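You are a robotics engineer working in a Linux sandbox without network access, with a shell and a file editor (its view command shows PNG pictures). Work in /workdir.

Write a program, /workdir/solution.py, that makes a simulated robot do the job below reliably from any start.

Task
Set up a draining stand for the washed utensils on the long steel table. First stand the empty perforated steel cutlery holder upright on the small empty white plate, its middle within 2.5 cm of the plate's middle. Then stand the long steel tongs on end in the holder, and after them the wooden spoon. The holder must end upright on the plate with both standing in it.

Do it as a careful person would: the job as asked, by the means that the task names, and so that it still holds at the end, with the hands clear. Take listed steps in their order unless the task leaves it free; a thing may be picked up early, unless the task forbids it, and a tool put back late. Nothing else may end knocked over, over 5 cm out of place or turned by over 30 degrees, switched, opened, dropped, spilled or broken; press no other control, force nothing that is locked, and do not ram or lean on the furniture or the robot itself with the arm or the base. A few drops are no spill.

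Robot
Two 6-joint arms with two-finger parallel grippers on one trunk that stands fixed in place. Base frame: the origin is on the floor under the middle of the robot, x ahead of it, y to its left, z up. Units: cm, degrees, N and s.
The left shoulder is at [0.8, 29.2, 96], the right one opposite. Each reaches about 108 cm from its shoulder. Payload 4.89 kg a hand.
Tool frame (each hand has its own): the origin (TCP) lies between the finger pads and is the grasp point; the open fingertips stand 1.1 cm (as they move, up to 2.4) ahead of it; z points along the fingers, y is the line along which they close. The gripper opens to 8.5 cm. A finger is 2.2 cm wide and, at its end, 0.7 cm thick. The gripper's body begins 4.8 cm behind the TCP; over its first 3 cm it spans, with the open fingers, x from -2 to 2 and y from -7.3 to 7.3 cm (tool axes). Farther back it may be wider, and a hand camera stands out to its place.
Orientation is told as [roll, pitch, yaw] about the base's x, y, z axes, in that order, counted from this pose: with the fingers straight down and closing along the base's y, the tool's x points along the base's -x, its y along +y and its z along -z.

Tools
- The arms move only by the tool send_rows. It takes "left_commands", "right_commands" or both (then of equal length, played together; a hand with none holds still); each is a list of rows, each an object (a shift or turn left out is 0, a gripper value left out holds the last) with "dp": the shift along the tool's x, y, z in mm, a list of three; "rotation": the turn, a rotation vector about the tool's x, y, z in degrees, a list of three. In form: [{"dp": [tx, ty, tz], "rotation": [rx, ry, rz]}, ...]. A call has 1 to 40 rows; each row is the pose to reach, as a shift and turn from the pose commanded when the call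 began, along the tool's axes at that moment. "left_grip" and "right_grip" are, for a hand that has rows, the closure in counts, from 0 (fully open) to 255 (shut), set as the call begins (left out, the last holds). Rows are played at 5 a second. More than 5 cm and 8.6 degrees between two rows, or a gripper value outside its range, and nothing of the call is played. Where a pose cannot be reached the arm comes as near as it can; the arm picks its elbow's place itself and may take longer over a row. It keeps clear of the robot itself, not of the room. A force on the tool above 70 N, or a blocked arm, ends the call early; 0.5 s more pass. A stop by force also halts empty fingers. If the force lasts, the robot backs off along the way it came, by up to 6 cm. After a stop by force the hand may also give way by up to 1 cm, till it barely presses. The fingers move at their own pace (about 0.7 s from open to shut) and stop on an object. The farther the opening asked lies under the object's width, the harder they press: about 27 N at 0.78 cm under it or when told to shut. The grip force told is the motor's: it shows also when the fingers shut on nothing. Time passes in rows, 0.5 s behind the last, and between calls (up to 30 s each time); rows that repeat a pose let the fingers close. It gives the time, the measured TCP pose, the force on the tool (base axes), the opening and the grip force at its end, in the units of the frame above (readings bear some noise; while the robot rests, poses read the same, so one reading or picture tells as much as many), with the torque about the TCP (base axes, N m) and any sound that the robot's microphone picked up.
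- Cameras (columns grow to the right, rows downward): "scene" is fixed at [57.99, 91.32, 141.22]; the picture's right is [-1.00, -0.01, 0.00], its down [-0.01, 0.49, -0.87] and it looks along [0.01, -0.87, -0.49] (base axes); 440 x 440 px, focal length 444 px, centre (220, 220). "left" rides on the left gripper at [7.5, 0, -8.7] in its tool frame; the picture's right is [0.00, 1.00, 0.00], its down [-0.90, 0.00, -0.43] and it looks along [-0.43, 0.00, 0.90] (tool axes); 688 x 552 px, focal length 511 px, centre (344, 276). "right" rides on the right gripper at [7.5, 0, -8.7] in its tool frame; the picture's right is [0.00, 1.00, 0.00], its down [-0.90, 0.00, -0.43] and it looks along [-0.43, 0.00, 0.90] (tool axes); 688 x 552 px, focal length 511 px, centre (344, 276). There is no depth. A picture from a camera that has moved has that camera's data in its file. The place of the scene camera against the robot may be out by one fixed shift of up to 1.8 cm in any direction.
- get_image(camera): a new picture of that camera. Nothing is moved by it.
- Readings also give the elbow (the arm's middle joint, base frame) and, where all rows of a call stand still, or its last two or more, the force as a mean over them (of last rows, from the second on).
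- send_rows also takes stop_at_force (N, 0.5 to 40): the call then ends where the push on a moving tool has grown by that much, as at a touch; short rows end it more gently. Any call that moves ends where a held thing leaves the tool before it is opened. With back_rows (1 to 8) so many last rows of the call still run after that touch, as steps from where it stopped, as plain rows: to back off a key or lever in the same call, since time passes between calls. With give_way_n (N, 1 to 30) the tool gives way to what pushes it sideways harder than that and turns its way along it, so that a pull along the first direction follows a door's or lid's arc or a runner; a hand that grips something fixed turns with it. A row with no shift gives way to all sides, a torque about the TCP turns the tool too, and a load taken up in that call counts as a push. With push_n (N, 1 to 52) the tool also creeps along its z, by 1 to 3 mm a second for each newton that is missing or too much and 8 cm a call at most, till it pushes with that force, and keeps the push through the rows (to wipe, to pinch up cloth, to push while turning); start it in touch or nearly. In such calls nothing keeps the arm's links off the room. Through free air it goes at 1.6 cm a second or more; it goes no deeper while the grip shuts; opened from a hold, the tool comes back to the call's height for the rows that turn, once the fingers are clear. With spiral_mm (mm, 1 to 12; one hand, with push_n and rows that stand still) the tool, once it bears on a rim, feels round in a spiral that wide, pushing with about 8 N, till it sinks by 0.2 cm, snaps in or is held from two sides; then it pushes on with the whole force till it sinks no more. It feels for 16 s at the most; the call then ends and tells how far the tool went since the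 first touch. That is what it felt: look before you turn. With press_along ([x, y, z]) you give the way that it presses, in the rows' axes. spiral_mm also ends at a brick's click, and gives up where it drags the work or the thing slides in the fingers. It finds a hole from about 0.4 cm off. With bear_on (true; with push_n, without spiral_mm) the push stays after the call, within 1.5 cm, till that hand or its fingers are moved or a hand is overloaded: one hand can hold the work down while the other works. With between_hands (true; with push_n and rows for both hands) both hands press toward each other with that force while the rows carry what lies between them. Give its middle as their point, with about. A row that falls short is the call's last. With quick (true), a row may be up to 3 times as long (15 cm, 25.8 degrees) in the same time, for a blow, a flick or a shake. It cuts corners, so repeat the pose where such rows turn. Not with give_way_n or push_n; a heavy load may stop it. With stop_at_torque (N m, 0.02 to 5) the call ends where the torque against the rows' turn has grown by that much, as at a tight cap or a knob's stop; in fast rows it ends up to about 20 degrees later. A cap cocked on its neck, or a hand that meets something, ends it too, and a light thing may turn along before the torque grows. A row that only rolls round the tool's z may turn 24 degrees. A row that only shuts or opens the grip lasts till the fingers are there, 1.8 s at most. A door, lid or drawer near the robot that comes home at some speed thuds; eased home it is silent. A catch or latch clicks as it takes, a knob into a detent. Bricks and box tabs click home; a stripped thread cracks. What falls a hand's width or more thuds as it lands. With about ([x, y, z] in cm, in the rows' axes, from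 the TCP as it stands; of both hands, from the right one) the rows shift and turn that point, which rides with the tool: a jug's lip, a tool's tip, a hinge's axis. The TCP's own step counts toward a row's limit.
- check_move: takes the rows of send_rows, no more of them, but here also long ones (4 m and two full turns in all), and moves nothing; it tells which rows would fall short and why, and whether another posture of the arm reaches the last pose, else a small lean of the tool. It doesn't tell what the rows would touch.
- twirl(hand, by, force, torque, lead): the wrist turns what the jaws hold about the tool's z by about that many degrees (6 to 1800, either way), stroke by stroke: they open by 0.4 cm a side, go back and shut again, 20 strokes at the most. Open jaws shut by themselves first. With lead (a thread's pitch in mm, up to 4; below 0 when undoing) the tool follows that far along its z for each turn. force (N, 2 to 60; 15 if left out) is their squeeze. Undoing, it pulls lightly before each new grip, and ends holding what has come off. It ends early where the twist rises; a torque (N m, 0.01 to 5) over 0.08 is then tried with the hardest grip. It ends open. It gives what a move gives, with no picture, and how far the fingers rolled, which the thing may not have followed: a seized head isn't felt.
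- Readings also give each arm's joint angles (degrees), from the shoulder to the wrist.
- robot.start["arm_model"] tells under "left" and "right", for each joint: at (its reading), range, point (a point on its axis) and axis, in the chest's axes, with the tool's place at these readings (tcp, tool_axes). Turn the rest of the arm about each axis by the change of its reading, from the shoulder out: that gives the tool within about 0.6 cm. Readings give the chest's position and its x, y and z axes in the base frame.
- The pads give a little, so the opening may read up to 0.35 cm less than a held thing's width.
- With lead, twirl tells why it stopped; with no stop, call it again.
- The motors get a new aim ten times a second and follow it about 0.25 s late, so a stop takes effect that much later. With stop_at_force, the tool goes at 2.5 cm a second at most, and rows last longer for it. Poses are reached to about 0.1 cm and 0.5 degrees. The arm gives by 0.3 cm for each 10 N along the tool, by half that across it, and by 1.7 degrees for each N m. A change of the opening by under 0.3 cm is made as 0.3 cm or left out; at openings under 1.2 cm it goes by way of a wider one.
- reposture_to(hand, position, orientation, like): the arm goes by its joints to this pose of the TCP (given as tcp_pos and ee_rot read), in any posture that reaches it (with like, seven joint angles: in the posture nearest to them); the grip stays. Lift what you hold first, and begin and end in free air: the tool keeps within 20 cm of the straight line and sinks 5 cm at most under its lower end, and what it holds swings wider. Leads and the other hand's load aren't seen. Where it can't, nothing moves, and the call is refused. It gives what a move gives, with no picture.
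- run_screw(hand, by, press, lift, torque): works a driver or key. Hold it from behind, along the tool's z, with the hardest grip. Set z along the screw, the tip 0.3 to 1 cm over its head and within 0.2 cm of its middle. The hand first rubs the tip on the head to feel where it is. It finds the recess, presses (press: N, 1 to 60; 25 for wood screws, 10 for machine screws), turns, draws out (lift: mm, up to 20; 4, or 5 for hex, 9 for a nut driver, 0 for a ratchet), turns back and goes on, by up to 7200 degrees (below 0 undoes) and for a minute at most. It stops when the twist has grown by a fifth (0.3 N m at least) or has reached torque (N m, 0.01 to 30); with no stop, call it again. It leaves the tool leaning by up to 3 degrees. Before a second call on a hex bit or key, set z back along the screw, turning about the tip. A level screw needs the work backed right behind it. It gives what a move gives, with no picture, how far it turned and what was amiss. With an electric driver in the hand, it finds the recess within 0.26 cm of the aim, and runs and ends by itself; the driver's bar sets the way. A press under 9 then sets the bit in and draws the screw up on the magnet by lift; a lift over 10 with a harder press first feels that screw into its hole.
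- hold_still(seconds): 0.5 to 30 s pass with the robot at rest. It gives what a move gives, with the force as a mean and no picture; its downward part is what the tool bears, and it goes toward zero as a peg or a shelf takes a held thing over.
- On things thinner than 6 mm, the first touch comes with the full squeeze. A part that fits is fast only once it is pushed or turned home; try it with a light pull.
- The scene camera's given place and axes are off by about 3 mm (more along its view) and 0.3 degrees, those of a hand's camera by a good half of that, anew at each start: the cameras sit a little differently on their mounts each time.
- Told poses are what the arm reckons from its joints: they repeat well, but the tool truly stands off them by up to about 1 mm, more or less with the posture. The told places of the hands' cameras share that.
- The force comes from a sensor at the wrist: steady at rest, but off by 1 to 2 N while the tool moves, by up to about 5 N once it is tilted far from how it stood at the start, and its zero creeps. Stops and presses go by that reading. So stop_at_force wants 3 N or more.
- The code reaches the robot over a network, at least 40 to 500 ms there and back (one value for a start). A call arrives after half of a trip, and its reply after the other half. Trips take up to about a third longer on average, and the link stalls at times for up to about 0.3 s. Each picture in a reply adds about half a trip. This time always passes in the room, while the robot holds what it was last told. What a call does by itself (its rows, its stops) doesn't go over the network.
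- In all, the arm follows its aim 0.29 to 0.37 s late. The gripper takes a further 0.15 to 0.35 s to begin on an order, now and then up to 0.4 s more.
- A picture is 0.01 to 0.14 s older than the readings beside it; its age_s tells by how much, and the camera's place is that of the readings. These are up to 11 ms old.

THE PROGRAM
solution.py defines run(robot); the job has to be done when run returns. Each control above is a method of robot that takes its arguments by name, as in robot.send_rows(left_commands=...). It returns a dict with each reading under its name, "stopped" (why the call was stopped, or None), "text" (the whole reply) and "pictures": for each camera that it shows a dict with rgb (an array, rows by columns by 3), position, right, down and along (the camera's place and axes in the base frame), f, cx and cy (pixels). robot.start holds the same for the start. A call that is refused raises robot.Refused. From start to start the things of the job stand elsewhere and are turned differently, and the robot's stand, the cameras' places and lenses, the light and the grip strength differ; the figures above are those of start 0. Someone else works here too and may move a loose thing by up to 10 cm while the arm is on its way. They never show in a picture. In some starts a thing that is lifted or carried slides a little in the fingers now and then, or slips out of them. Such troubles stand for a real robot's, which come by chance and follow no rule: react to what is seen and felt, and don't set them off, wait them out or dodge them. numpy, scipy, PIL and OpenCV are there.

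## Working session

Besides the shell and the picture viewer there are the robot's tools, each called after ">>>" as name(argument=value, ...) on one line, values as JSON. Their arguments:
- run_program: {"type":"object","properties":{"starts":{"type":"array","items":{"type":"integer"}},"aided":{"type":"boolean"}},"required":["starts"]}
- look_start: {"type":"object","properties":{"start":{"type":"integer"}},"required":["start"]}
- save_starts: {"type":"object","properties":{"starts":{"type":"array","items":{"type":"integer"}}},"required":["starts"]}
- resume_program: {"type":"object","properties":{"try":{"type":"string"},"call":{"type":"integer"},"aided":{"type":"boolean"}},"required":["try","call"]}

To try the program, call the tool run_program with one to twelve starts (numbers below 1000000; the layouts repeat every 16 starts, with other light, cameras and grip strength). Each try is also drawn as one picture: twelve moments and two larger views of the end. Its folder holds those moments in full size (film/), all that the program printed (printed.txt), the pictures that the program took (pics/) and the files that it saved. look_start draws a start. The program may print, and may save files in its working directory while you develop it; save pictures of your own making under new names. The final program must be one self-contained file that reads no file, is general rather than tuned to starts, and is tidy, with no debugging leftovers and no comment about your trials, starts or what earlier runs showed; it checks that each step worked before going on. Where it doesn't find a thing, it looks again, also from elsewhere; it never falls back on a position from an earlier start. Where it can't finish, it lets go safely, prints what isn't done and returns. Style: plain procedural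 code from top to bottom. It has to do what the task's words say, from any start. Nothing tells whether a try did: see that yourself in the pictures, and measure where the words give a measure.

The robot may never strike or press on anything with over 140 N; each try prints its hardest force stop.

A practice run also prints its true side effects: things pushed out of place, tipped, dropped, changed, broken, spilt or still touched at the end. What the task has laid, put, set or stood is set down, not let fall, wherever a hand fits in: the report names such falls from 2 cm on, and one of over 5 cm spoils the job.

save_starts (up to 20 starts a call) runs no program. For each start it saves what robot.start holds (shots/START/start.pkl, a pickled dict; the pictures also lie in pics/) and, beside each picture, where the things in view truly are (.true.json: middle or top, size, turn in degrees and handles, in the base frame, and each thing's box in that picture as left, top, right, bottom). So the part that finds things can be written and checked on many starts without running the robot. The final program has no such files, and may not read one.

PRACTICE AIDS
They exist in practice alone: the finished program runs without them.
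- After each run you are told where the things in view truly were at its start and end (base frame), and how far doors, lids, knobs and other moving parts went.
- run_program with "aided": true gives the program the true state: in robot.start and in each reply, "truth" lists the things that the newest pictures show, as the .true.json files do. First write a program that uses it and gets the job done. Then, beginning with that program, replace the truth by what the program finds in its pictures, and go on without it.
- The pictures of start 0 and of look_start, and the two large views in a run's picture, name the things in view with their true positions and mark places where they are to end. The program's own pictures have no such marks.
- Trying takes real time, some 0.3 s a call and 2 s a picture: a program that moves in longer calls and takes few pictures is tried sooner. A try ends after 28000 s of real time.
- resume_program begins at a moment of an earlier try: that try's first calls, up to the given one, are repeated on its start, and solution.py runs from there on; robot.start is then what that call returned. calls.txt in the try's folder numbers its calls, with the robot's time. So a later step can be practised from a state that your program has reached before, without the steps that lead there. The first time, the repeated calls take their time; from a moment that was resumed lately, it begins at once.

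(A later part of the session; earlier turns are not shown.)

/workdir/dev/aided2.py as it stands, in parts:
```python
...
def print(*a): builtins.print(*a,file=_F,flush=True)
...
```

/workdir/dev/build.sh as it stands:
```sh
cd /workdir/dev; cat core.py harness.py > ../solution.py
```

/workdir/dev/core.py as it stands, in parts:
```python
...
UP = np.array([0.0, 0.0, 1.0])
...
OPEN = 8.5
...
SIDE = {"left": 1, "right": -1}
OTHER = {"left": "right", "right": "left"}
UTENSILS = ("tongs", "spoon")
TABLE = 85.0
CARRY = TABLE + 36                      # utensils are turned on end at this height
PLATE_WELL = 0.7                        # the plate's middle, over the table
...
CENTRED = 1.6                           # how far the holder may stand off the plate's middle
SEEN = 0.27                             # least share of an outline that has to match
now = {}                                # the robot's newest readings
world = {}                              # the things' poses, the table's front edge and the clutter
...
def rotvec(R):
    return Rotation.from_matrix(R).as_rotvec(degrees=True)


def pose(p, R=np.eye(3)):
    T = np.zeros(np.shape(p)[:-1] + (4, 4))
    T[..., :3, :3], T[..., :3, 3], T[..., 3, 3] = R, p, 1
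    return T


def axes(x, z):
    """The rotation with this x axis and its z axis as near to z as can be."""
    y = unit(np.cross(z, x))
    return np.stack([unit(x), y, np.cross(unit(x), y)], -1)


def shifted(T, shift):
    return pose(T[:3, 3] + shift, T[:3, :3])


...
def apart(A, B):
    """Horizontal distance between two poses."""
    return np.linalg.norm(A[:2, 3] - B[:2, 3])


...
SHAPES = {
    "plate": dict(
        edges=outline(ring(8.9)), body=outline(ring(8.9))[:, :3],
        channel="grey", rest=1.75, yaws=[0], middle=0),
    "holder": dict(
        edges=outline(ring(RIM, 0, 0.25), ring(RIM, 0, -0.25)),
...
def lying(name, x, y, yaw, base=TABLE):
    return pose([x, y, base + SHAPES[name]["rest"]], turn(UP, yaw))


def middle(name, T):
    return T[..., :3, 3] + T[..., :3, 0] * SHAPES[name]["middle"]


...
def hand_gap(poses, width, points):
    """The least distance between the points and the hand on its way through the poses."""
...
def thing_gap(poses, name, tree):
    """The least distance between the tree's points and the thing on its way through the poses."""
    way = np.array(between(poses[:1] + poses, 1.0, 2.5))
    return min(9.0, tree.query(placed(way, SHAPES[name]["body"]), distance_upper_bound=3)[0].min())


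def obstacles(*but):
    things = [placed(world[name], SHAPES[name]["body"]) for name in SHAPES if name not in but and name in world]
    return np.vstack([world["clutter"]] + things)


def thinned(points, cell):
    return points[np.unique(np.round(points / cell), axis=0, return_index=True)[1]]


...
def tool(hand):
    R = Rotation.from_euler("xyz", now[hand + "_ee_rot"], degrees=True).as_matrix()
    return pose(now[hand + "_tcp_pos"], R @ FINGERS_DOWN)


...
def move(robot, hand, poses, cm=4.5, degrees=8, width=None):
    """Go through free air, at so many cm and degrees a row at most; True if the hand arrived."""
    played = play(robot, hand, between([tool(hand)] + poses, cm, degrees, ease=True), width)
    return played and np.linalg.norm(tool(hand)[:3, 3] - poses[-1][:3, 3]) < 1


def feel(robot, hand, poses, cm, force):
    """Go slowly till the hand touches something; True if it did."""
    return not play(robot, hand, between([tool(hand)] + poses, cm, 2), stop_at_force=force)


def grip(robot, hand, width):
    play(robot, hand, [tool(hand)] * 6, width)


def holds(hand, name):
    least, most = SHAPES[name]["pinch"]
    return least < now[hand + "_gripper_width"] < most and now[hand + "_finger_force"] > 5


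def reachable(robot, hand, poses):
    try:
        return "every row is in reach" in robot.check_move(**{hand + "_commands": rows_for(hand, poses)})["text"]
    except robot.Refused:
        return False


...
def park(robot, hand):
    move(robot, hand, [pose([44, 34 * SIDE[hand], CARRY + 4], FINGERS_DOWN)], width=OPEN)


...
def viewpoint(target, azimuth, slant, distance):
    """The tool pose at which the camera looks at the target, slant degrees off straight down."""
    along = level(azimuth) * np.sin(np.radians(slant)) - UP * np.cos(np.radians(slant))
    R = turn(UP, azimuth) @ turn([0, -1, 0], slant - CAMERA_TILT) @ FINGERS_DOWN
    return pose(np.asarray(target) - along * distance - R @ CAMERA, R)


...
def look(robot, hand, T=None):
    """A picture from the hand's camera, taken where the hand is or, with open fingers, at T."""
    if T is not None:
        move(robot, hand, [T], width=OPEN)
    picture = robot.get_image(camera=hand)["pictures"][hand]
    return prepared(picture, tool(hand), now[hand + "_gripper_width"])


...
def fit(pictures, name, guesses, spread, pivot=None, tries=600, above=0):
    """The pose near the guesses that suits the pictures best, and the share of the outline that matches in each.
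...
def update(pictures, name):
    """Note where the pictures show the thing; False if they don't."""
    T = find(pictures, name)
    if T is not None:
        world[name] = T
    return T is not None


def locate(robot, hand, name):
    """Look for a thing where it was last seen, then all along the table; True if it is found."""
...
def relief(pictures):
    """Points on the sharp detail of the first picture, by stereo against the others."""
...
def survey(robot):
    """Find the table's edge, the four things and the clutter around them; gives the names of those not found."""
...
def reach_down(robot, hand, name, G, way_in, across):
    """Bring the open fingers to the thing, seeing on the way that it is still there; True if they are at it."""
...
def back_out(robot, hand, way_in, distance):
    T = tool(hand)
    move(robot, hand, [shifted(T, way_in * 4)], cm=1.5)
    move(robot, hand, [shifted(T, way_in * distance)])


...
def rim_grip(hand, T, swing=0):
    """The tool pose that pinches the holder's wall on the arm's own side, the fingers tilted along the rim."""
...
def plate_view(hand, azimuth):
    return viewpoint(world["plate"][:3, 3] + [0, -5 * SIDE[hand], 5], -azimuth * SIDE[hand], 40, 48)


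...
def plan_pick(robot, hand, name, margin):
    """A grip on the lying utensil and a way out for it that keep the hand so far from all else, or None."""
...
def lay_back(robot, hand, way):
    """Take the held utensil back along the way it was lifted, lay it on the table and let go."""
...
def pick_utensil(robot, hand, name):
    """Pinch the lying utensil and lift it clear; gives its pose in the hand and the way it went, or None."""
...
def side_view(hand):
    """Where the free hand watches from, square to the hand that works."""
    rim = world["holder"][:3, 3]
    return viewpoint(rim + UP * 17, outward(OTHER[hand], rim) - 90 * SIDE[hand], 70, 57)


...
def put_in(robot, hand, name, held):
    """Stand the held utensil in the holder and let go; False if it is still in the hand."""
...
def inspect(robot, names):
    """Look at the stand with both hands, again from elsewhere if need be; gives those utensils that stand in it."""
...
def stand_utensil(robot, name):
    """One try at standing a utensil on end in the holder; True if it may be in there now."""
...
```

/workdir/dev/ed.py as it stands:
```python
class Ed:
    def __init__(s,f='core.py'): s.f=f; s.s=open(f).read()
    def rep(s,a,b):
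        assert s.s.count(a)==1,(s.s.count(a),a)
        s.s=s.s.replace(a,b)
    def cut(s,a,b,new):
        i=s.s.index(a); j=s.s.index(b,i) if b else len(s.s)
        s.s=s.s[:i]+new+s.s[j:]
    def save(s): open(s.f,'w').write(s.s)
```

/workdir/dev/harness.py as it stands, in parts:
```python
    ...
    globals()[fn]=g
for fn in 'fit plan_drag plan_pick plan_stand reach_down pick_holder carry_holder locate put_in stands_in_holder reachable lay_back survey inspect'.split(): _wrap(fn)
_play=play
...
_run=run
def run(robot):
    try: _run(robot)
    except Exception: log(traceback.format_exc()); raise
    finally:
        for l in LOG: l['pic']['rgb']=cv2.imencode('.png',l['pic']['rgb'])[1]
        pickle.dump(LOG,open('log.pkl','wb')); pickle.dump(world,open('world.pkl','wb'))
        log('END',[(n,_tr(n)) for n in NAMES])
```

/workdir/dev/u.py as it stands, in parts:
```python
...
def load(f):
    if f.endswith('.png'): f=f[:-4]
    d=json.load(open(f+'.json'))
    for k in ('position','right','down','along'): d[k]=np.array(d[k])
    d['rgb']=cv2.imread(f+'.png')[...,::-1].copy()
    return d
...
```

```bash
cd /workdir/dev; cp core.py core_v4.py; cat > e.py <<'EOF'
from ed import Ed
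e=Ed()
e.cut('def survey(robot):','# ---------------------------------------------------------------- picking up','''def survey(robot, names):
    """Find the table's edge, the named things and the clutter around them; gives the names of those not found."""
    pictures, clouds = [], []
    for hand, y in (("right", -10), ("right", -45), ("left", 28)):
        V = viewpoint([world.get("edge", AHEAD) + 15, y, TABLE], 0, 28, 58)
        shots = [look(robot, hand, shifted(V, [dx, dy, 0])) for dx, dy in ((0, 0), (3, -2), (1.5, 4), (-5, 2), (-2, -6))]
        clouds.append(relief(shots))
        pictures += shots[2:]
        flat = np.vstack(clouds)
        flat = flat[flat[:, 2] < TABLE + 0.4, 0]
        if len(flat) > 100:
            counts, bins = np.histogram(flat, np.arange(45, 85, 0.5))
            world["edge"] = bins[np.convolve(counts, [1, 2, 1], "same").argmax()] + 0.25
    if "edge" not in world:
        return ["table"]
    missing = [name for name in names if not update(pictures, name) and not locate(robot, "left", name)]

    points = thinned(np.vstack(clouds), 0.5)
    world["clutter"] = np.zeros((0, 3))
    own = cKDTree(obstacles()).query(points)[0] < 1.6
    tops = points[~own & (points[:, 2] > TABLE + 1.2) & (points[:, 0] > world["edge"] - 15)]
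    world["clutter"] = np.vstack([tops, tops - UP * 1.5])
    return missing


''')
e.rep('''TABLE = 85.0
''','''TABLE = 85.0
AHEAD = 64.0                            # where the table's edge is first looked for
''')
e.cut('def pick_holder(robot, hand):','# ---------------------------------------------------------------- the utensils','''def on_plate():
    return lying("holder", *world["plate"][:2, 3], 0, TABLE + PLATE_WELL)


def plan_holder(robot):
    """The hand and the swing of a grip on the rim that is clear of all else and reaches the plate too, or None."""
    nearer = "left" if world["holder"][1, 3] >= world["plate"][1, 3] - 6 else "right"
    points = obstacles("holder")
    for hand, swing in itertools.product((nearer, OTHER[nearer]), (0, 20, -20, 40, -40, 60, -60)):
        G, end = rim_grip(hand, world["holder"], swing), rim_grip(hand, on_plate(), swing)
        way = [shifted(G, UP * 22), G]
        if hand_gap(way, 4.5, points) > 1 and reachable(robot, hand, way + [shifted(end, UP * 6)]):
            return hand, swing
    return None


def pick_holder(robot, hand, swing):
    """Pinch the holder's rim; True if it is held."""
    G = rim_grip(hand, world["holder"], swing)
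    move(robot, hand, [shifted(G, UP * 22)], width=4.5)
    if reach_down(robot, hand, "holder", G, UP, G[:3, 1]):
        grip(robot, hand, 0)
        if holds(hand, "holder"):
            return True
        grip(robot, hand, 4.5)
    back_out(robot, hand, UP, CARRY - tool(hand)[2, 3])
    return False


def carry_holder(robot, hand, swing):
    """Carry the held holder over the plate, watched by the other hand, and set it down there.

    If the plate has gone out of reach, the holder is set down where it stood.
    """
    start = tool(hand)
    across = start[:3, 1] * [1, 1, 0]
    held = np.linalg.inv(start) @ pose(world["holder"][:3, 3], axes(np.cross(across, UP), UP))
    move(robot, hand, [shifted(start, UP * 3.5)], cm=0.8)
    for attempt in range(5):
        if not holds(hand, "holder"):
            return
        goal = on_plate()
        across = rim_grip(hand, goal, swing)[:3, 1] * [1, 1, 0]
        over = pose(goal[:3, 3] + UP * 3, axes(np.cross(across, UP), UP)) @ np.linalg.inv(held)
        T = tool(hand)
        if attempt and apart(T @ held, goal) < 0.6 and np.linalg.norm(rotvec(T[:3, :3].T @ over[:3, :3])) < 3:
            break
        way = [over]
        if thing_gap([T @ held, over @ held], "holder", cKDTree(world["clutter"])) < 1.5:
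            way = [shifted(P, [world["edge"] + 10 - P[0, 3], 0, 0]) for P in (T, over)] + way
        if not reachable(robot, hand, way):
            move(robot, hand, [shifted(start, UP * 3.5)], cm=2, degrees=4)
            world["holder"] = tool(hand) @ held
            break
        move(robot, hand, way, cm=2, degrees=4)
        world["holder"] = tool(hand) @ held
        if holds(hand, "holder"):
            pictures = [look(robot, OTHER[hand], plate_view(OTHER[hand], azimuth)) for azimuth in (35, 65)]
            update(pictures, "plate")
            T, shares = fit(pictures + [look(robot, hand)], "holder", world["holder"], [0.8, 0.1, 0.5, 1, 4, 3],
                            np.linalg.inv(held)[:3, 3], 800)
            if len(shares) and shares.mean() > SEEN:
                held = np.linalg.inv(tool(hand)) @ T
    feel(robot, hand, [shifted(tool(hand), -UP * 6)], 0.12, 4)


def stand_holder(robot, inside):
    """One try at standing the holder on the plate; gives the utensils that stand in it afterwards."""
    plan = plan_holder(robot)
    if plan is None:
        survey(robot, ["plate", "holder"])
        return inside
    hand, swing = plan
    move(robot, OTHER[hand], [plate_view(OTHER[hand], 65)], width=OPEN)
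    if not pick_holder(robot, hand, swing):
        locate(robot, hand, "holder")
        return inside
    carry_holder(robot, hand, swing)
    world["holder"] = lying("holder", *world["holder"][:2, 3], 0, TABLE + PLATE_WELL)
    grip(robot, hand, 3.5)
    back_out(robot, hand, UP, CARRY - tool(hand)[2, 3])
    return inspect(robot, inside)


''')
e.rep('''"""The tool pose that pinches a lying utensil s cm from its foot, and the utensil's pose in the shut fingers.
''','''"""The tool pose that pinches a lying utensil s cm from its foot, the pinched point and the direction there.
''')
e.rep('''    plan = plan or plan_pick(robot, hand, name, 0.9) or plan_pick(robot, hand, name, 0.4)
    if plan is None:
        return None
''','''    plan = plan or plan_pick(robot, hand, name, 0.9) or plan_pick(robot, hand, name, 0.4)
    if plan is None:
        park(robot, OTHER[hand])
        survey(robot, [name])
        return None
''')
e.cut('def stand_utensil(robot, name):',None,'''def stand_utensil(robot, name, inside):
    """One try at standing a utensil on end in the holder; gives the utensils that stand in it afterwards."""
    hand = "left" if middle(name, world[name])[1] > world["holder"][1, 3] else "right"
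    move(robot, OTHER[hand], [side_view(OTHER[hand])], width=OPEN)
    if locate(robot, hand, name):
        picked = pick_utensil(robot, hand, name)
        if not picked:
            return inside
        held, way = picked
        if not put_in(robot, hand, name, held):
            lay_back(robot, hand, way)
            return inspect(robot, inside)
    return inspect(robot, inside + [name])


# ---------------------------------------------------------------- the job

def undone(inside):
    """The things that aren't in their places, in the order of the job."""
    off_plate = apart(world["holder"], world["plate"]) > CENTRED
    return ["holder"] * int(off_plate) + [name for name in UTENSILS if name not in inside]


def run(robot):
    now.update(robot.start)
    missing = survey(robot, SHAPES)
    inside, tries = [], dict.fromkeys(SHAPES, 0)
    while not missing and undone(inside) and tries[undone(inside)[0]] < TRIES:
        name = undone(inside)[0]
        tries[name] += 1
        inside = stand_holder(robot, inside) if name == "holder" else stand_utensil(robot, name, inside)
    for hand in SIDE:
        park(robot, hand)
    if missing:
        print("Nothing is done. Not found:", ", ".join(missing))
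    elif undone(inside):
        print("Not done. Not in place:", ", ".join(undone(inside)))
    else:
        print(f"Done. The holder is {apart(world['holder'], world['plate']):.1f} cm off the plate's middle.")
''')
e.rep('''SEEN = 0.27                             # least share of an outline that has to match
''','''SEEN = 0.27                             # least share of an outline that has to match
TRIES = 8                               # for each of the three steps
''')
e.save()
EOF
python3 e.py; sed -i "s/fit plan_drag plan_pick/fit plan_holder plan_drag plan_pick/" harness.py; sh build.sh; python3 -c "import ast;ast.parse(open('/workdir/solution.py').read())"; python3 -m pyflakes core.py 2>&1 | head; ls ../runs | tail -8; grep -n "" ../runs/015_start32/calls.txt | sed -n 60,100p | cut -c1-140
```

```text
python3.13: No module named pyflakes
028_start32
029_start32
029_start35
029_start36
029_start37
029_start38
029_start39
030_start39
60:60 86.1 s send_rows
61:61 88.6 s send_rows
62:62 90.2 s send_rows
63:63 92.3 s send_rows
64:64 95.0 s send_rows
65:65 95.2 s get_image
66:66 96.9 s send_rows
67:67 97.0 s get_image
68:68 99.2 s send_rows
69:69 102.3 s send_rows
70:70 102.3 s get_image
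71:71 104.0 s send_rows
72:72 104.1 s get_image
73:73 106.6 s check_move
74:74 110.5 s send_rows
75:75 112.8 s send_rows
76:76 112.8 s get_image
77:77 114.8 s send_rows
78:78 114.9 s get_image
79:79 116.9 s send_rows
80:80 118.5 s send_rows
81:81 121.0 s send_rows
82:82 121.9 s send_rows
83:83 126.0 s send_rows
84:84 126.1 s get_image
85:85 127.8 s send_rows
86:86 127.8 s get_image
87:87 129.9 s check_move
88:88 132.8 s send_rows
89:89 134.7 s send_rows
90:90 134.7 s get_image
91:91 136.5 s send_rows
92:92 136.6 s get_image
93:93 139.4 s send_rows
94:94 143.6 s send_rows
95:95 144.5 s send_rows
96:96 144.6 s get_image
97:97 148.0 s send_rows
98:98 148.8 s send_rows
99:99 150.3 s send_rows
100:100 152.6 s send_rows
```

```bash
cd /workdir/dev; cat diag.py; grep -v "^  pic" ../runs/015_start32/out.txt | cut -c1-150 | sed -n 60,110p; ls ../runs/015_start32
```

```text
def run(robot):
    now.update(robot.start)
    look(robot,"left",viewpoint([68,-48,95],-75,72,40))
    T=tool("right")
    def rep(k):
        r=robot.get_image(camera="left")
        print(k,now["time"],now["right_gripper_width"],now["right_contact_force"],now["right_torque"],[(t["centre"],t["yaw"],t["tilt"]) for t in r["truth"] if t["name"] in("griddle turner","long tongs")])
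    rep(0)
    for dz in (3,5,7,8.5,10,11.5,13,16,20):
        ok=move(robot,"right",[shifted(T,[0,0,dz])],cm=1.2); rep(dz)
        if now["stopped"]: print(now["text"][:900]); break
t=104.0 r [66.65, -47.86, 126.38] [0.1, 4.6, 0.0] w 8.51 F [-0.2, -0.2, 0.1]    
  fit['tongs'] -> [<[ 67.66 -26.66  85.8 ] x[ 0.22 -0.98  0.  ]>,[0.45 0.52]] cpu 0.2 ([69.4, -42.7, 86.3], -77.0, 0, [85.0, 87.6])
  locate['right', 'tongs'] -> True cpu 1.4
  reachable['right'] -> True cpu 0.0
  plan_pick['right', 'tongs'] -> [<[ 68.81 -45.97  87.92] x[-0.15  0.93  0.34]>,2.40,<[17.37  0.32  8.77] x[-0.93  0.12 -0.34]>,[<[ 68.81 -45.97  89.1
t=110.5 r [64.98, -56.6, 115.71] [10.7, 19.8, -80.8] w 2.39 F [0.7, -0.1, 0.6]    
t=112.8 r [66.87, -51.35, 101.75] [10.7, 19.7, -80.8] w 2.39 F [0.5, -0.5, 0.8]    
  fit['tongs'] -> [<[ 67.96 -27.31  85.8 ] x[ 0.22 -0.97  0.  ]>,[0.57]] cpu 0.1 ([69.4, -42.7, 86.3], -77.0, 0, [85.0, 87.6])
t=114.8 r [68.45, -47.68, 92.57] [10.7, 19.7, -80.8] w 2.39 F [0.9, 0.3, 0.2]    
  fit['tongs'] -> [<[ 71.53 -23.48  85.8 ] x[ 0.18 -0.98  0.  ]>,[0.35]] cpu 0.1 ([73.1, -37.2, 86.3], -85.0, 0, [85.0, 87.6])
  reach_down['right', 'tongs'] -> False cpu 0.2 ([73.1, -37.2, 86.3], -85.0, 0, [85.0, 87.6])
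t=116.9 r [68.44, -47.69, 92.59] [10.7, 19.7, -80.8] w 2.39 F [1.0, -0.2, 0.5]    
t=118.5 r [67.96, -49.14, 96.26] [10.7, 19.7, -80.8] w 2.39 F [0.6, 0.5, -0.1]    
t=121.0 r [64.59, -58.34, 120.39] [10.7, 19.7, -80.8] w 2.39 F [0.5, 0.3, -0.3]    
t=121.9 l [55.06, 31.95, 134.54] [0.0, -44.7, -62.2] w 8.47 F [0.9, 0.1, -0.3]    
t=126.0 r [60.32, -37.72, 123.87] [-0.1, -5.4, 0.0] w 8.51 F [0.5, -0.1, -0.4]    
t=127.8 r [66.62, -47.74, 126.48] [0.0, 4.2, 0.0] w 8.51 F [-0.1, -0.1, -0.1]    
  fit['tongs'] -> [<[ 73.37 -21.19  85.8 ] x[ 0.08 -1.    0.  ]>,[0.51 0.45]] cpu 0.2 ([73.1, -37.2, 86.3], -85.0, 0, [85.0, 87.6])
  locate['right', 'tongs'] -> True cpu 1.1
  plan_pick['right', 'tongs'] -> None cpu 0.8
  reachable['right'] -> True cpu 0.0
  plan_drag['right', 'tongs'] -> [<[ 73.74 -38.71  87.31] x[-0.64  0.02 -0.77]>,<[ 68.64 -38.66  87.31] x[-0.64 -0.   -0.77]>] cpu 0.1
t=132.8 r [54.55, -37.99, 103.4] [0.0, -49.9, -2.1] w 3.0 F [1.1, 0.0, 0.6]    
t=134.7 r [62.28, -38.23, 96.88] [-0.3, -50.0, -2.4] w 3.0 F [-0.2, 0.8, 0.8]    
  fit['tongs'] -> [<[ 73.34 -21.07  85.8 ] x[ 0.08 -1.    0.  ]>,[0.6]] cpu 0.1 ([73.1, -37.2, 86.3], -85.0, 0, [85.0, 87.6])
t=136.5 r [69.86, -38.54, 90.6] [0.3, -50.0, -2.4] w 3.0 F [0.3, 0.3, 0.6]    
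  fit['tongs'] -> [<[ 73.34 -21.05  85.8 ] x[ 0.08 -1.    0.  ]>,[0.49]] cpu 0.1 ([73.1, -37.2, 86.3], -85.0, 0, [85.0, 87.6])
t=139.4 r [72.86, -38.7, 87.95] [0.3, -50.1, -2.4] w 3.0 F [0.4, 0.2, 1.5] {'stop_at_force': 5}   
t=143.6 r [73.56, -38.71, 87.35] [-0.3, -49.9, -1.9] w 3.0 F [0.5, 0.1, 1.9] {'stop_at_force': 4}  STOP stopped in row 18 (right hand): the force on t
t=144.5 r [73.56, -38.68, 87.57] [-0.4, -49.8, -1.8] w 3.0 F [0.2, 0.2, 0.6]    
  fit['tongs'] -> [<[ 73.08 -22.6   85.8 ] x[ 0.09 -1.    0.  ]>,[0.38]] cpu 0.1 ([73.1, -37.2, 86.3], -85.0, 0, [85.0, 87.6])
  reach_down['right', 'tongs'] -> True cpu 0.3 ([73.1, -37.2, 86.3], -85.0, 0, [85.0, 87.6])
t=148.0 r [68.67, -38.71, 87.58] [-0.2, -50.0, 0.0] w 3.0 F [1.5, -0.1, 3.2] {'stop_at_force': 5}   
t=148.8 r [68.98, -38.66, 87.93] [-0.3, -50.0, 0.1] w 3.0 F [0.7, 0.1, 0.5]    
t=150.3 r [65.93, -38.69, 90.46] [-0.3, -50.0, 0.1] w 3.0 F [0.5, 0.7, 0.3]    
t=152.6 r [49.76, -38.67, 103.97] [-0.3, -50.0, 0.1] w 3.0 F [0.4, 0.3, 0.6]    
t=153.5 l [55.06, 31.97, 134.57] [0.0, -44.7, -62.2] w 8.47 F [0.8, 0.1, 0.6]    
t=156.0 r [60.18, -32.62, 124.0] [0.1, -5.8, 0.0] w 8.51 F [-0.2, -0.2, -0.4]    
t=157.8 r [66.72, -42.68, 126.38] [0.1, 4.2, 0.0] w 8.51 F [-0.4, 0.1, -0.1]    
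  fit['tongs'] -> [<[ 68.51 -21.06  85.8 ] x[ 0.11 -0.99  0.  ]>,[0.48 0.54]] cpu 0.3 ([68.5, -37.2, 86.3], -83.0, 0, [85.0, 87.6])
  locate['right', 'tongs'] -> True cpu 2.0
  reachable['right'] -> True cpu 0.0
  plan_pick['right', 'tongs'] -> [<[ 67.27 -40.43  88.03] x[-0.07  0.94  0.33]>,2.40,<[17.37  0.31  8.94] x[-0.93  0.12 -0.34]>,[<[ 67.27 -40.43  89.2
t=165.1 r [59.82, -50.57, 115.33] [15.8, 19.3, -85.3] w 2.43 F [1.0, 0.2, 0.8]    
t=167.4 r [63.54, -45.51, 101.63] [15.6, 19.3, -85.8] w 2.43 F [0.6, 0.0, 1.1]    
  fit['tongs'] -> [<[ 68.79 -21.01  85.8 ] x[ 0.1  -0.99  0.  ]>,[0.53]] cpu 0.1 ([68.5, -37.2, 86.3], -83.0, 0, [85.0, 87.6])
t=169.4 r [66.2, -42.07, 92.54] [16.1, 19.5, -85.5] w 2.43 F [0.6, 0.0, 1.2]    
  fit['tongs'] -> [<[ 68.34 -20.96  85.8 ] x[ 0.12 -0.99  0.  ]>,[0.55]] cpu 0.1 ([68.5, -37.2, 86.3], -83.0, 0, [85.0, 87.6])
t=172.2 r [67.08, -40.8, 88.98] [15.9, 19.2, -85.2] w 2.43 F [0.6, -0.3, 0.9] {'stop_at_force': 5}   
t=176.5 r [67.29, -40.41, 87.98] [15.8, 19.2, -85.7] w 2.43 F [0.5, 0.1, 1.6] {'stop_at_force': 4}  STOP stopped in row 19 (right hand): the force on 
t=177.4 r [67.31, -40.41, 88.2] [15.9, 19.2, -85.7] w 2.43 F [0.6, -0.3, 0.6]    
calls.txt
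film
film.png
log.pkl
out.txt
pics
printed.txt
solution.py
world.pkl
```

```bash
cd /workdir/dev; python3 - <<'EOF'
import pickle,glob
f=sorted(glob.glob('/workdir/shots/*/start.pkl'))[0]
s=pickle.load(open(f,'rb'))
print(s['arm_model']['left']['point'][0],s['arm_model']['right']['point'][0]); print(list(s.keys()))
EOF
grep -n "arm_model" harness.py
```

```text
[6.0, 42.0, 0.0] [6.0, -42.0, 0.0]
['stopped', 'text', 'time', 'left_tcp_pos', 'left_ee_rot', 'left_contact_force', 'left_torque', 'left_gripper_width', 'left_finger_force', 'left_joint angles', 'left_elbow', 'right_tcp_pos', 'right_ee_rot', 'right_contact_force', 'right_torque', 'right_gripper_width', 'right_finger_force', 'right_joint angles', 'right_elbow', 'chest position', 'chest axes', 'pictures', 'arm_model']
```

```bash
cd /workdir/dev; python3 - <<'EOF'
from ed import Ed
e=Ed('harness.py')
e.rep('''    try: _run(robot)
''','''    now['arm_model']={'left':{'point':[[6.,42.,0.]]},'right':{'point':[[6.,-42.,0.]]}}
    try: _run(robot)
''')
e.save()
EOF
sh build.sh
```

```text
(no output)
```

>>> resume_program(try="015_start32", call=82, aided=true)

```text
start 32: the program ran to its end; ended at 356 s after 114 calls; force stops 0; side effects: none; picture: runs/031_start32/film.png
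truly, at the start (base frame, cm): cutlery holder middle [82.0, 16.2, 91.8], turned 72.0 degrees; side plate middle [75.6, -5.1, 85.9], turned 14.0 degrees; long tongs middle [69.4, -42.7, 86.3], turned -77.0 degrees; wooden spoon middle [71.0, 30.8, 85.8], turned -90.0 degrees
truly, at the end (base frame, cm): cutlery holder middle [74.9, -5.3, 92.5], turned 47.0 degrees; side plate middle [75.6, -5.1, 85.9], turned 14.0 degrees; long tongs middle [78.9, -5.8, 101.9], turned 10.0 degrees; wooden spoon middle [75.4, 0.1, 101.2], turned 78.0 degrees; serving spoon middle [83.4, -40.7, 100.0], turned 119.0 degrees; griddle turner middle [76.3, -45.8, 95.8], turned -74.0 degrees
truly, parts that move: tongs arm turns from 0 (shut) to 14 (open) degrees: -0 at the start, -0 to -0 on the way, -0 at the end
Done. The holder is 0.8 cm off the plate's middle.
```

```bash
cd /workdir; grep -v "^  pic" runs/031_start32/out.txt | cut -c1-190 | sed -n 14,120p
```

```text
t=151.6 l [55.34, 29.94, 127.81] [-0.1, -2.7, -0.1] w 8.47 F [0.2, -0.1, 0.1]    
t=153.1 l [58.5, 21.97, 127.9] [-0.1, -2.5, -0.1] w 8.47 F [-0.2, 0.8, -0.4]    
  fit['plate'] -> [<[75.25 -4.88 86.75] x[1. 0. 0.]>,arr(8,)] cpu 0.7 ([75.6, -5.1, 85.9], 14.0, 0, [85.0, 86.8])
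  fit['holder'] -> [<[75.07 -5.07 99.  ] x[1. 0. 0.]>,[0.5  0.53 0.52 0.44]] cpu 0.6 ([74.9, -5.3, 92.5], 47.0, 0, [85.7, 99.2])
  fit['tongs'] -> [<[ 73.35 -21.12  85.8 ] x[ 0.08 -1.    0.  ]>,[0.41 0.48 0.47 0.48 0.52 0.5 ]] cpu 1.0 ([73.1, -37.2, 86.3], -85.0, 0, [85.0, 87.6])
  fit['spoon'] -> [<[70.94 48.11 85.8 ] x[-0. -1.  0.]>,[0.59 0.57 0.67 0.66 0.65]] cpu 0.7 ([71.0, 30.8, 85.8], -90.0, 0, [85.0, 86.6])
  survey[] -> [] cpu 15.0
t=164.6 l [55.18, 32.17, 134.52] [0.2, -44.6, -61.5] w 8.47 F [1.1, -0.4, -0.4]    
t=166.7 r [60.27, -32.54, 123.9] [-0.2, -5.4, 0.1] w 8.51 F [-0.3, -0.3, 0.2]    
t=168.4 r [66.61, -42.61, 126.43] [0.3, 4.3, 0.1] w 8.51 F [0.2, 0.1, -0.1]    
  fit['tongs'] -> [<[ 73.34 -21.09  85.8 ] x[ 0.08 -1.    0.  ]>,[0.53 0.45]] cpu 0.2 ([73.1, -37.2, 86.3], -85.0, 0, [85.0, 87.6])
  locate['right', 'tongs'] -> True cpu 1.3
  plan_pick['right', 'tongs'] -> None cpu 2.2
  reachable['right'] -> True cpu 0.0
  plan_drag['right', 'tongs'] -> [<[ 73.7  -38.61  87.31] x[-0.64  0.03 -0.77]>,<[ 66.68 -38.79  87.31] x[-0.64 -0.06 -0.77]>] cpu 0.1
t=175.1 r [54.6, -37.88, 103.37] [0.0, -50.1, -2.1] w 3.0 F [0.3, -0.2, 1.2]    
t=176.8 r [62.21, -38.2, 96.91] [0.0, -49.7, -2.6] w 3.0 F [0.2, 0.0, 0.9]    
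  fit['tongs'] -> [<[ 73.32 -21.1   85.8 ] x[ 0.08 -1.    0.  ]>,[0.56]] cpu 0.1 ([73.1, -37.2, 86.3], -85.0, 0, [85.0, 87.6])
t=178.6 r [69.86, -38.45, 90.54] [-0.3, -50.2, -1.8] w 3.0 F [0.0, 0.5, 1.3]    
  fit['tongs'] -> [<[ 73.38 -21.06  85.8 ] x[ 0.08 -1.    0.  ]>,[0.49]] cpu 0.1 ([73.1, -37.2, 86.3], -85.0, 0, [85.0, 87.6])
t=181.5 r [72.83, -38.62, 88.02] [-0.3, -50.2, -1.8] w 3.0 F [-0.1, 0.5, 1.2] {'stop_at_force': 5}   
t=186.1 r [73.66, -38.61, 87.35] [0.0, -49.8, -2.6] w 3.0 F [0.2, 0.0, 1.8] {'stop_at_force': 4}  STOP stopped in row 20 (right hand): the force on the tool changed by as mu 
t=187.0 r [73.65, -38.63, 87.55] [0.0, -49.7, -2.6] w 3.0 F [0.4, -0.1, 0.9]    
  fit['tongs'] -> [<[ 73.2  -24.06  85.8 ] x[ 0.09 -1.    0.  ]>,[0.41]] cpu 0.1 ([73.1, -37.2, 86.3], -85.0, 0, [85.0, 87.6])
  reach_down['right', 'tongs'] -> True cpu 0.3 ([73.1, -37.2, 86.3], -85.0, 0, [85.0, 87.6])
t=188.6 r [66.72, -38.75, 87.98] [0.3, -50.2, 4.5] w 3.0 F [1.8, 0.6, 1.9]    
t=189.5 r [66.96, -38.73, 88.25] [0.3, -50.1, 4.5] w 3.0 F [0.6, 0.0, 1.0]    
t=191.0 r [63.93, -39.0, 90.83] [0.3, -50.1, 4.6] w 3.0 F [1.1, 0.5, 0.4]    
t=193.3 r [47.87, -40.49, 104.24] [0.4, -50.2, 4.5] w 3.0 F [0.1, 0.4, 0.4]    
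t=194.2 l [55.23, 32.09, 134.55] [0.2, -44.6, -62.0] w 8.47 F [0.4, -0.1, -0.4]    
t=196.6 r [60.18, -32.44, 123.99] [0.0, -5.7, 0.1] w 8.51 F [-0.2, 0.2, 0.0]    
t=198.4 r [66.69, -42.52, 126.46] [-0.1, 4.4, 0.1] w 8.51 F [0.0, 0.8, -0.1]    
  fit['tongs'] -> [<[ 65.53 -21.32  85.8 ] x[ 0.2  -0.98  0.  ]>,[0.44 0.58]] cpu 0.2 ([66.9, -37.4, 86.3], -78.0, 0, [85.0, 87.6])
  locate['right', 'tongs'] -> True cpu 1.3
  reachable['right'] -> True cpu 0.0
  plan_pick['right', 'tongs'] -> [<[ 66.29 -40.64  87.92] x[-0.13  0.93  0.34]>,2.40,<[17.37  0.32  8.77] x[-0.93  0.12 -0.34]>,[<[ 66.29 -40.64  89.12] x[-0.13  0.93  0.34]>,<[ 66.68 -42.55
t=205.3 r [62.21, -51.26, 115.61] [10.5, 19.7, -82.1] w 2.43 F [0.8, 0.5, 0.8]    
t=207.6 r [64.27, -45.94, 101.87] [10.5, 19.7, -82.0] w 2.43 F [0.5, 0.4, 0.8]    
  fit['tongs'] -> [<[ 65.62 -22.07  85.8 ] x[ 0.2  -0.98  0.  ]>,[0.56]] cpu 0.1 ([66.9, -37.4, 86.3], -78.0, 0, [85.0, 87.6])
t=209.7 r [65.8, -42.35, 92.52] [10.9, 19.9, -81.8] w 2.43 F [0.8, 0.4, 0.9]    
  fit['tongs'] -> [<[ 65.92 -22.09  85.8 ] x[ 0.19 -0.98  0.  ]>,[0.59]] cpu 0.1 ([66.9, -37.4, 86.3], -78.0, 0, [85.0, 87.6])
t=212.5 r [66.3, -40.94, 88.85] [10.7, 19.5, -81.9] w 2.43 F [0.6, 0.1, 0.6] {'stop_at_force': 5}   
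t=216.9 r [66.48, -40.72, 87.87] [10.6, 19.5, -81.9] w 2.43 F [0.9, 0.7, 1.5] {'stop_at_force': 4}  STOP stopped in row 19 (right hand): the force on the tool changed by as mu 
t=217.8 r [66.49, -40.71, 88.07] [10.7, 19.5, -81.9] w 2.43 F [0.7, 0.1, 0.5]    
  fit['tongs'] -> [<[ 65.68 -21.55  85.8 ] x[ 0.19 -0.98  0.  ]>,[0.59]] cpu 0.1 ([66.9, -37.4, 86.3], -78.0, 0, [85.0, 87.6])
  reach_down['right', 'tongs'] -> True cpu 0.3 ([66.9, -37.4, 86.3], -78.0, 0, [85.0, 87.6])
t=220.2 r [66.5, -40.71, 88.09] [10.2, 19.7, -82.0] w 0.25 F [0.9, -0.1, 0.7]    
t=221.5 r [66.58, -42.5, 90.42] [11.0, 19.7, -84.1] w 0.25 F [0.5, 0.4, -0.2]    
t=226.8 r [66.76, -42.59, 120.95] [10.6, 19.9, -84.3] w 0.25 F [0.9, 0.4, -0.6]    
  reachable['right'] -> True cpu 0.0
  plan_stand['right', 'tongs'] -> [0.00,[76.9  -4.54 86.  ],[76.03 -4.79 99.  ],[78.53 -4.07 99.  ],16.13] cpu 0.0
t=234.8 r [72.94, -8.39, 123.77] [23.4, -72.6, -5.7] w 0.25 F [1.4, 0.2, -0.5]    
  fit['holder'] -> [<[75.06 -5.27 99.  ] x[1. 0. 0.]>,[0.56]] cpu 0.1 ([74.9, -5.3, 92.5], 47.0, 0, [85.7, 99.2])
  fit['tongs'] -> [<[ 76.06  -5.17 104.65] x[-0.07 -0.    1.  ]>,[0.34]] cpu 0.2 ([74.7, -7.0, 120.7], -169.0, 94, [104.9, 136.6])
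t=236.5 r [72.72, -8.35, 121.96] [26.8, -71.9, -9.9] w 0.25 F [1.6, 0.4, 0.3]    
t=245.1 r [77.65, -7.02, 107.01] [16.0, -61.4, 0.1] w 0.25 F [0.6, 0.0, 0.2] {'stop_at_force': 4}   
t=250.9 r [77.57, -7.03, 105.29] [16.1, -61.4, 0.0] w 0.25 F [1.8, 0.4, 1.9] {'stop_at_force': 3}  STOP stopped in row 26 (right hand): the force on the tool changed by as mu 
t=253.2 r [77.57, -7.03, 105.29] [16.1, -61.4, 0.0] w 1.41 F [1.1, 0.6, 1.4]    
t=256.9 r [73.4, -8.39, 107.56] [16.1, -61.5, 0.0] w 1.41 F [1.4, 0.3, 1.3]    
t=259.3 r [62.43, -11.99, 125.65] [15.7, -61.0, 0.3] w 1.41 F [1.2, 0.2, 0.6]    
  put_in['right', 'tongs'] -> True cpu 0.5 ([78.9, -5.8, 101.9], 10.0, 81, [86.0, 117.7])
t=261.0 l [57.92, 19.85, 128.55] [0.2, -29.6, -55.1] w 8.47 F [0.5, 0.0, -0.1]    
t=264.0 r [57.87, -29.5, 128.56] [-0.2, -29.9, 55.0] w 8.47 F [0.8, 0.2, 0.4]    
  fit['plate'] -> [<[75.5  -4.86 86.75] x[1. 0. 0.]>,[0.43 0.3 ]] cpu 0.2 ([75.6, -5.1, 85.9], 14.0, 0, [85.0, 86.8])
  fit['holder'] -> [<[74.92 -5.21 99.  ] x[1. 0. 0.]>,[0.42 0.45]] cpu 0.2 ([74.9, -5.3, 92.5], 47.0, 0, [85.7, 99.2])
  fit['tongs'] -> [<[76.64 -4.28 85.91] x[0.14 0.03 0.99]>,[0.47 0.55]] cpu 0.4 ([78.9, -5.8, 101.9], 10.0, 81, [86.0, 117.7])
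  fit['tongs'] -> [<[76.63 -4.16 85.89] x[0.14 0.02 0.99]>,[0.47 0.55]] cpu 0.4 ([78.9, -5.8, 101.9], 10.0, 81, [86.0, 117.7])
  fit['tongs'] -> [<[76.53 -4.25 85.97] x[0.15 0.02 0.99]>,[0.44 0.56]] cpu 1.1 ([78.9, -5.8, 101.9], 10.0, 81, [86.0, 117.7])
  fit['tongs'] -> [<[76.61 -4.16 85.89] x[0.14 0.02 0.99]>,[0.47 0.55]] cpu 0.3 ([78.9, -5.8, 101.9], 10.0, 81, [86.0, 117.7])
  fit['tongs'] -> [<[78.11 -3.34 85.63] x[ 0.03 -0.07  1.  ]>,[0.21 0.51]] cpu 1.1 ([78.9, -5.8, 101.9], 10.0, 81, [86.0, 117.7])
  fit['tongs'] -> [<[78.1  -3.29 85.63] x[ 0.03 -0.08  1.  ]>,[0.21 0.51]] cpu 0.4 ([78.9, -5.8, 101.9], 10.0, 81, [86.0, 117.7])
  fit['tongs'] -> [<[78.25 -2.99 85.65] x[ 0.03 -0.09  1.  ]>,[0.22 0.51]] cpu 1.2 ([78.9, -5.8, 101.9], 10.0, 81, [86.0, 117.7])
  fit['tongs'] -> [<[78.22 -3.11 85.65] x[ 0.03 -0.08  1.  ]>,[0.22 0.51]] cpu 0.4 ([78.9, -5.8, 101.9], 10.0, 81, [86.0, 117.7])
  stands_in_holder['tongs'] -> True cpu 5.4 ([78.9, -5.8, 101.9], 10.0, 81, [86.0, 117.7])
  inspect[] -> [tongs] cpu 5.9
t=271.5 r [51.14, -39.92, 134.6] [0.1, -44.3, 55.5] w 8.47 F [0.9, 0.4, 0.8]    
t=274.6 l [60.33, 35.33, 123.9] [0.1, -5.5, 0.0] w 8.47 F [-0.2, -0.2, -0.1]    
t=276.4 l [66.62, 25.29, 126.39] [-0.1, 4.6, 0.0] w 8.47 F [-0.7, 0.0, -0.1]    
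  fit['spoon'] -> [<[70.96 48.16 85.8 ] x[-0. -1.  0.]>,[0.64 0.67]] cpu 0.2 ([71.0, 30.8, 85.8], -90.0, 0, [85.0, 86.6])
  locate['left', 'spoon'] -> True cpu 1.0
  reachable['left'] -> True cpu 0.0
  plan_pick['left', 'spoon'] -> [<[70.89 28.   87.63] x[0.   0.94 0.34]>,3.60,<[18.27  0.    8.76] x[-0.94  0.   -0.34]>,[<[70.89 28.   88.83] x[0.   0.94 0.34]>,<[70.98 28.   90.13] x[-0.03
t=282.6 l [70.9, 17.69, 115.91] [0.2, 19.9, -90.3] w 3.65 F [-0.2, -0.3, 0.2]    
t=284.8 l [70.87, 22.91, 101.73] [0.0, 19.9, -90.3] w 3.65 F [0.1, -0.8, 0.2]    
  fit['spoon'] -> [<[71.15 48.1  85.8 ] x[-0. -1.  0.]>,[0.72]] cpu 0.0 ([71.0, 30.8, 85.8], -90.0, 0, [85.0, 86.6])
t=286.7 l [71.1, 26.34, 92.3] [0.0, 19.9, -90.3] w 3.65 F [-0.2, -0.4, -0.3]    
  fit['spoon'] -> [<[71.1  48.29 85.8 ] x[-0. -1.  0.]>,[0.7]] cpu 0.0 ([71.0, 30.8, 85.8], -90.0, 0, [85.0, 86.6])
t=289.5 l [71.06, 27.66, 88.57] [0.1, 20.3, -89.8] w 3.65 F [0.5, -0.3, -0.1] {'stop_at_force': 5}   
t=294.0 l [71.04, 27.97, 87.51] [-0.1, 19.9, -90.2] w 3.65 F [-0.1, -0.7, 0.7] {'stop_at_force': 4}  STOP stopped in row 20 (left hand): the force on the tool changed by as muc 
t=294.9 l [71.05, 27.96, 87.7] [-0.1, 19.9, -90.2] w 3.65 F [0.2, -0.6, -0.3]    
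  fit['spoon'] -> [<[71.19 47.27 85.8 ] x[-0.01 -1.    0.  ]>,[0.67]] cpu 0.0 ([71.0, 30.8, 85.8], -90.0, 0, [85.0, 86.6])
  reach_down['left', 'spoon'] -> True cpu 0.2 ([71.0, 30.8, 85.8], -90.0, 0, [85.0, 86.6])
t=297.3 l [71.05, 27.96, 87.71] [-0.1, 19.9, -90.2] w 1.6 F [0.4, -0.6, -0.2]    
t=298.4 l [70.95, 28.01, 90.1] [-0.1, 19.9, -88.1] w 1.6 F [0.0, -0.1, -1.2]    
t=303.9 l [70.96, 27.96, 120.99] [-0.1, 19.9, -88.2] w 1.6 F [-0.1, -0.1, -0.7]    
  reachable['left'] -> True cpu 0.0
  plan_stand['left', 'spoon'] -> [0.60,[73.08 -7.45 86.  ],[74.08 -3.73 99.  ],[74.73 -1.32 99.  ],-34.41] cpu 1.1
t=312.5 l [74.11, 3.97, 124.01] [-46.7, -69.1, 10.0] w 1.6 F [1.6, -1.1, -0.3]    
  fit['holder'] -> [<[74.93 -5.14 99.  ] x[1. 0. 0.]>,[0.47]] cpu 0.1 ([74.9, -5.3, 92.5], 47.0, 0, [85.7, 99.2])
  fit['spoon'] -> [<[ 73.74  -2.97 104.91] x[0.09 0.29 0.95]>,[0.55]] cpu 0.1 ([75.5, 2.2, 121.5], 75.0, 95, [104.2, 138.8])
t=314.2 l [74.48, 4.01, 122.08] [-46.1, -70.6, 6.8] w 1.6 F [1.5, -0.9, -0.3]    
t=323.8 l [73.96, 2.15, 105.43] [-67.2, -65.6, 27.6] w 1.6 F [2.2, -0.7, 0.1] {'stop_at_force': 4}   
t=327.9 l [73.96, 2.19, 104.24] [-67.4, -65.6, 27.8] w 1.6 F [1.7, -0.9, 0.7] {'stop_at_force': 3}  STOP stopped in row 18 (left hand): the force on the tool changed by as muc 
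t=330.2 l [73.96, 2.19, 104.24] [-67.4, -65.6, 27.8] w 2.79 F [1.7, -0.8, 0.4]    
t=333.8 l [70.28, 5.44, 105.03] [-67.4, -65.6, 27.8] w 2.79 F [1.9, -1.4, 0.3]    
t=336.1 l [60.74, 13.95, 119.2] [-66.7, -65.4, 27.0] w 2.79 F [1.5, -1.2, -0.1]    
  put_in['left', 'spoon'] -> True cpu 1.4 ([75.4, 0.1, 101.2], 78.0, 100, [85.1, 117.3])
```

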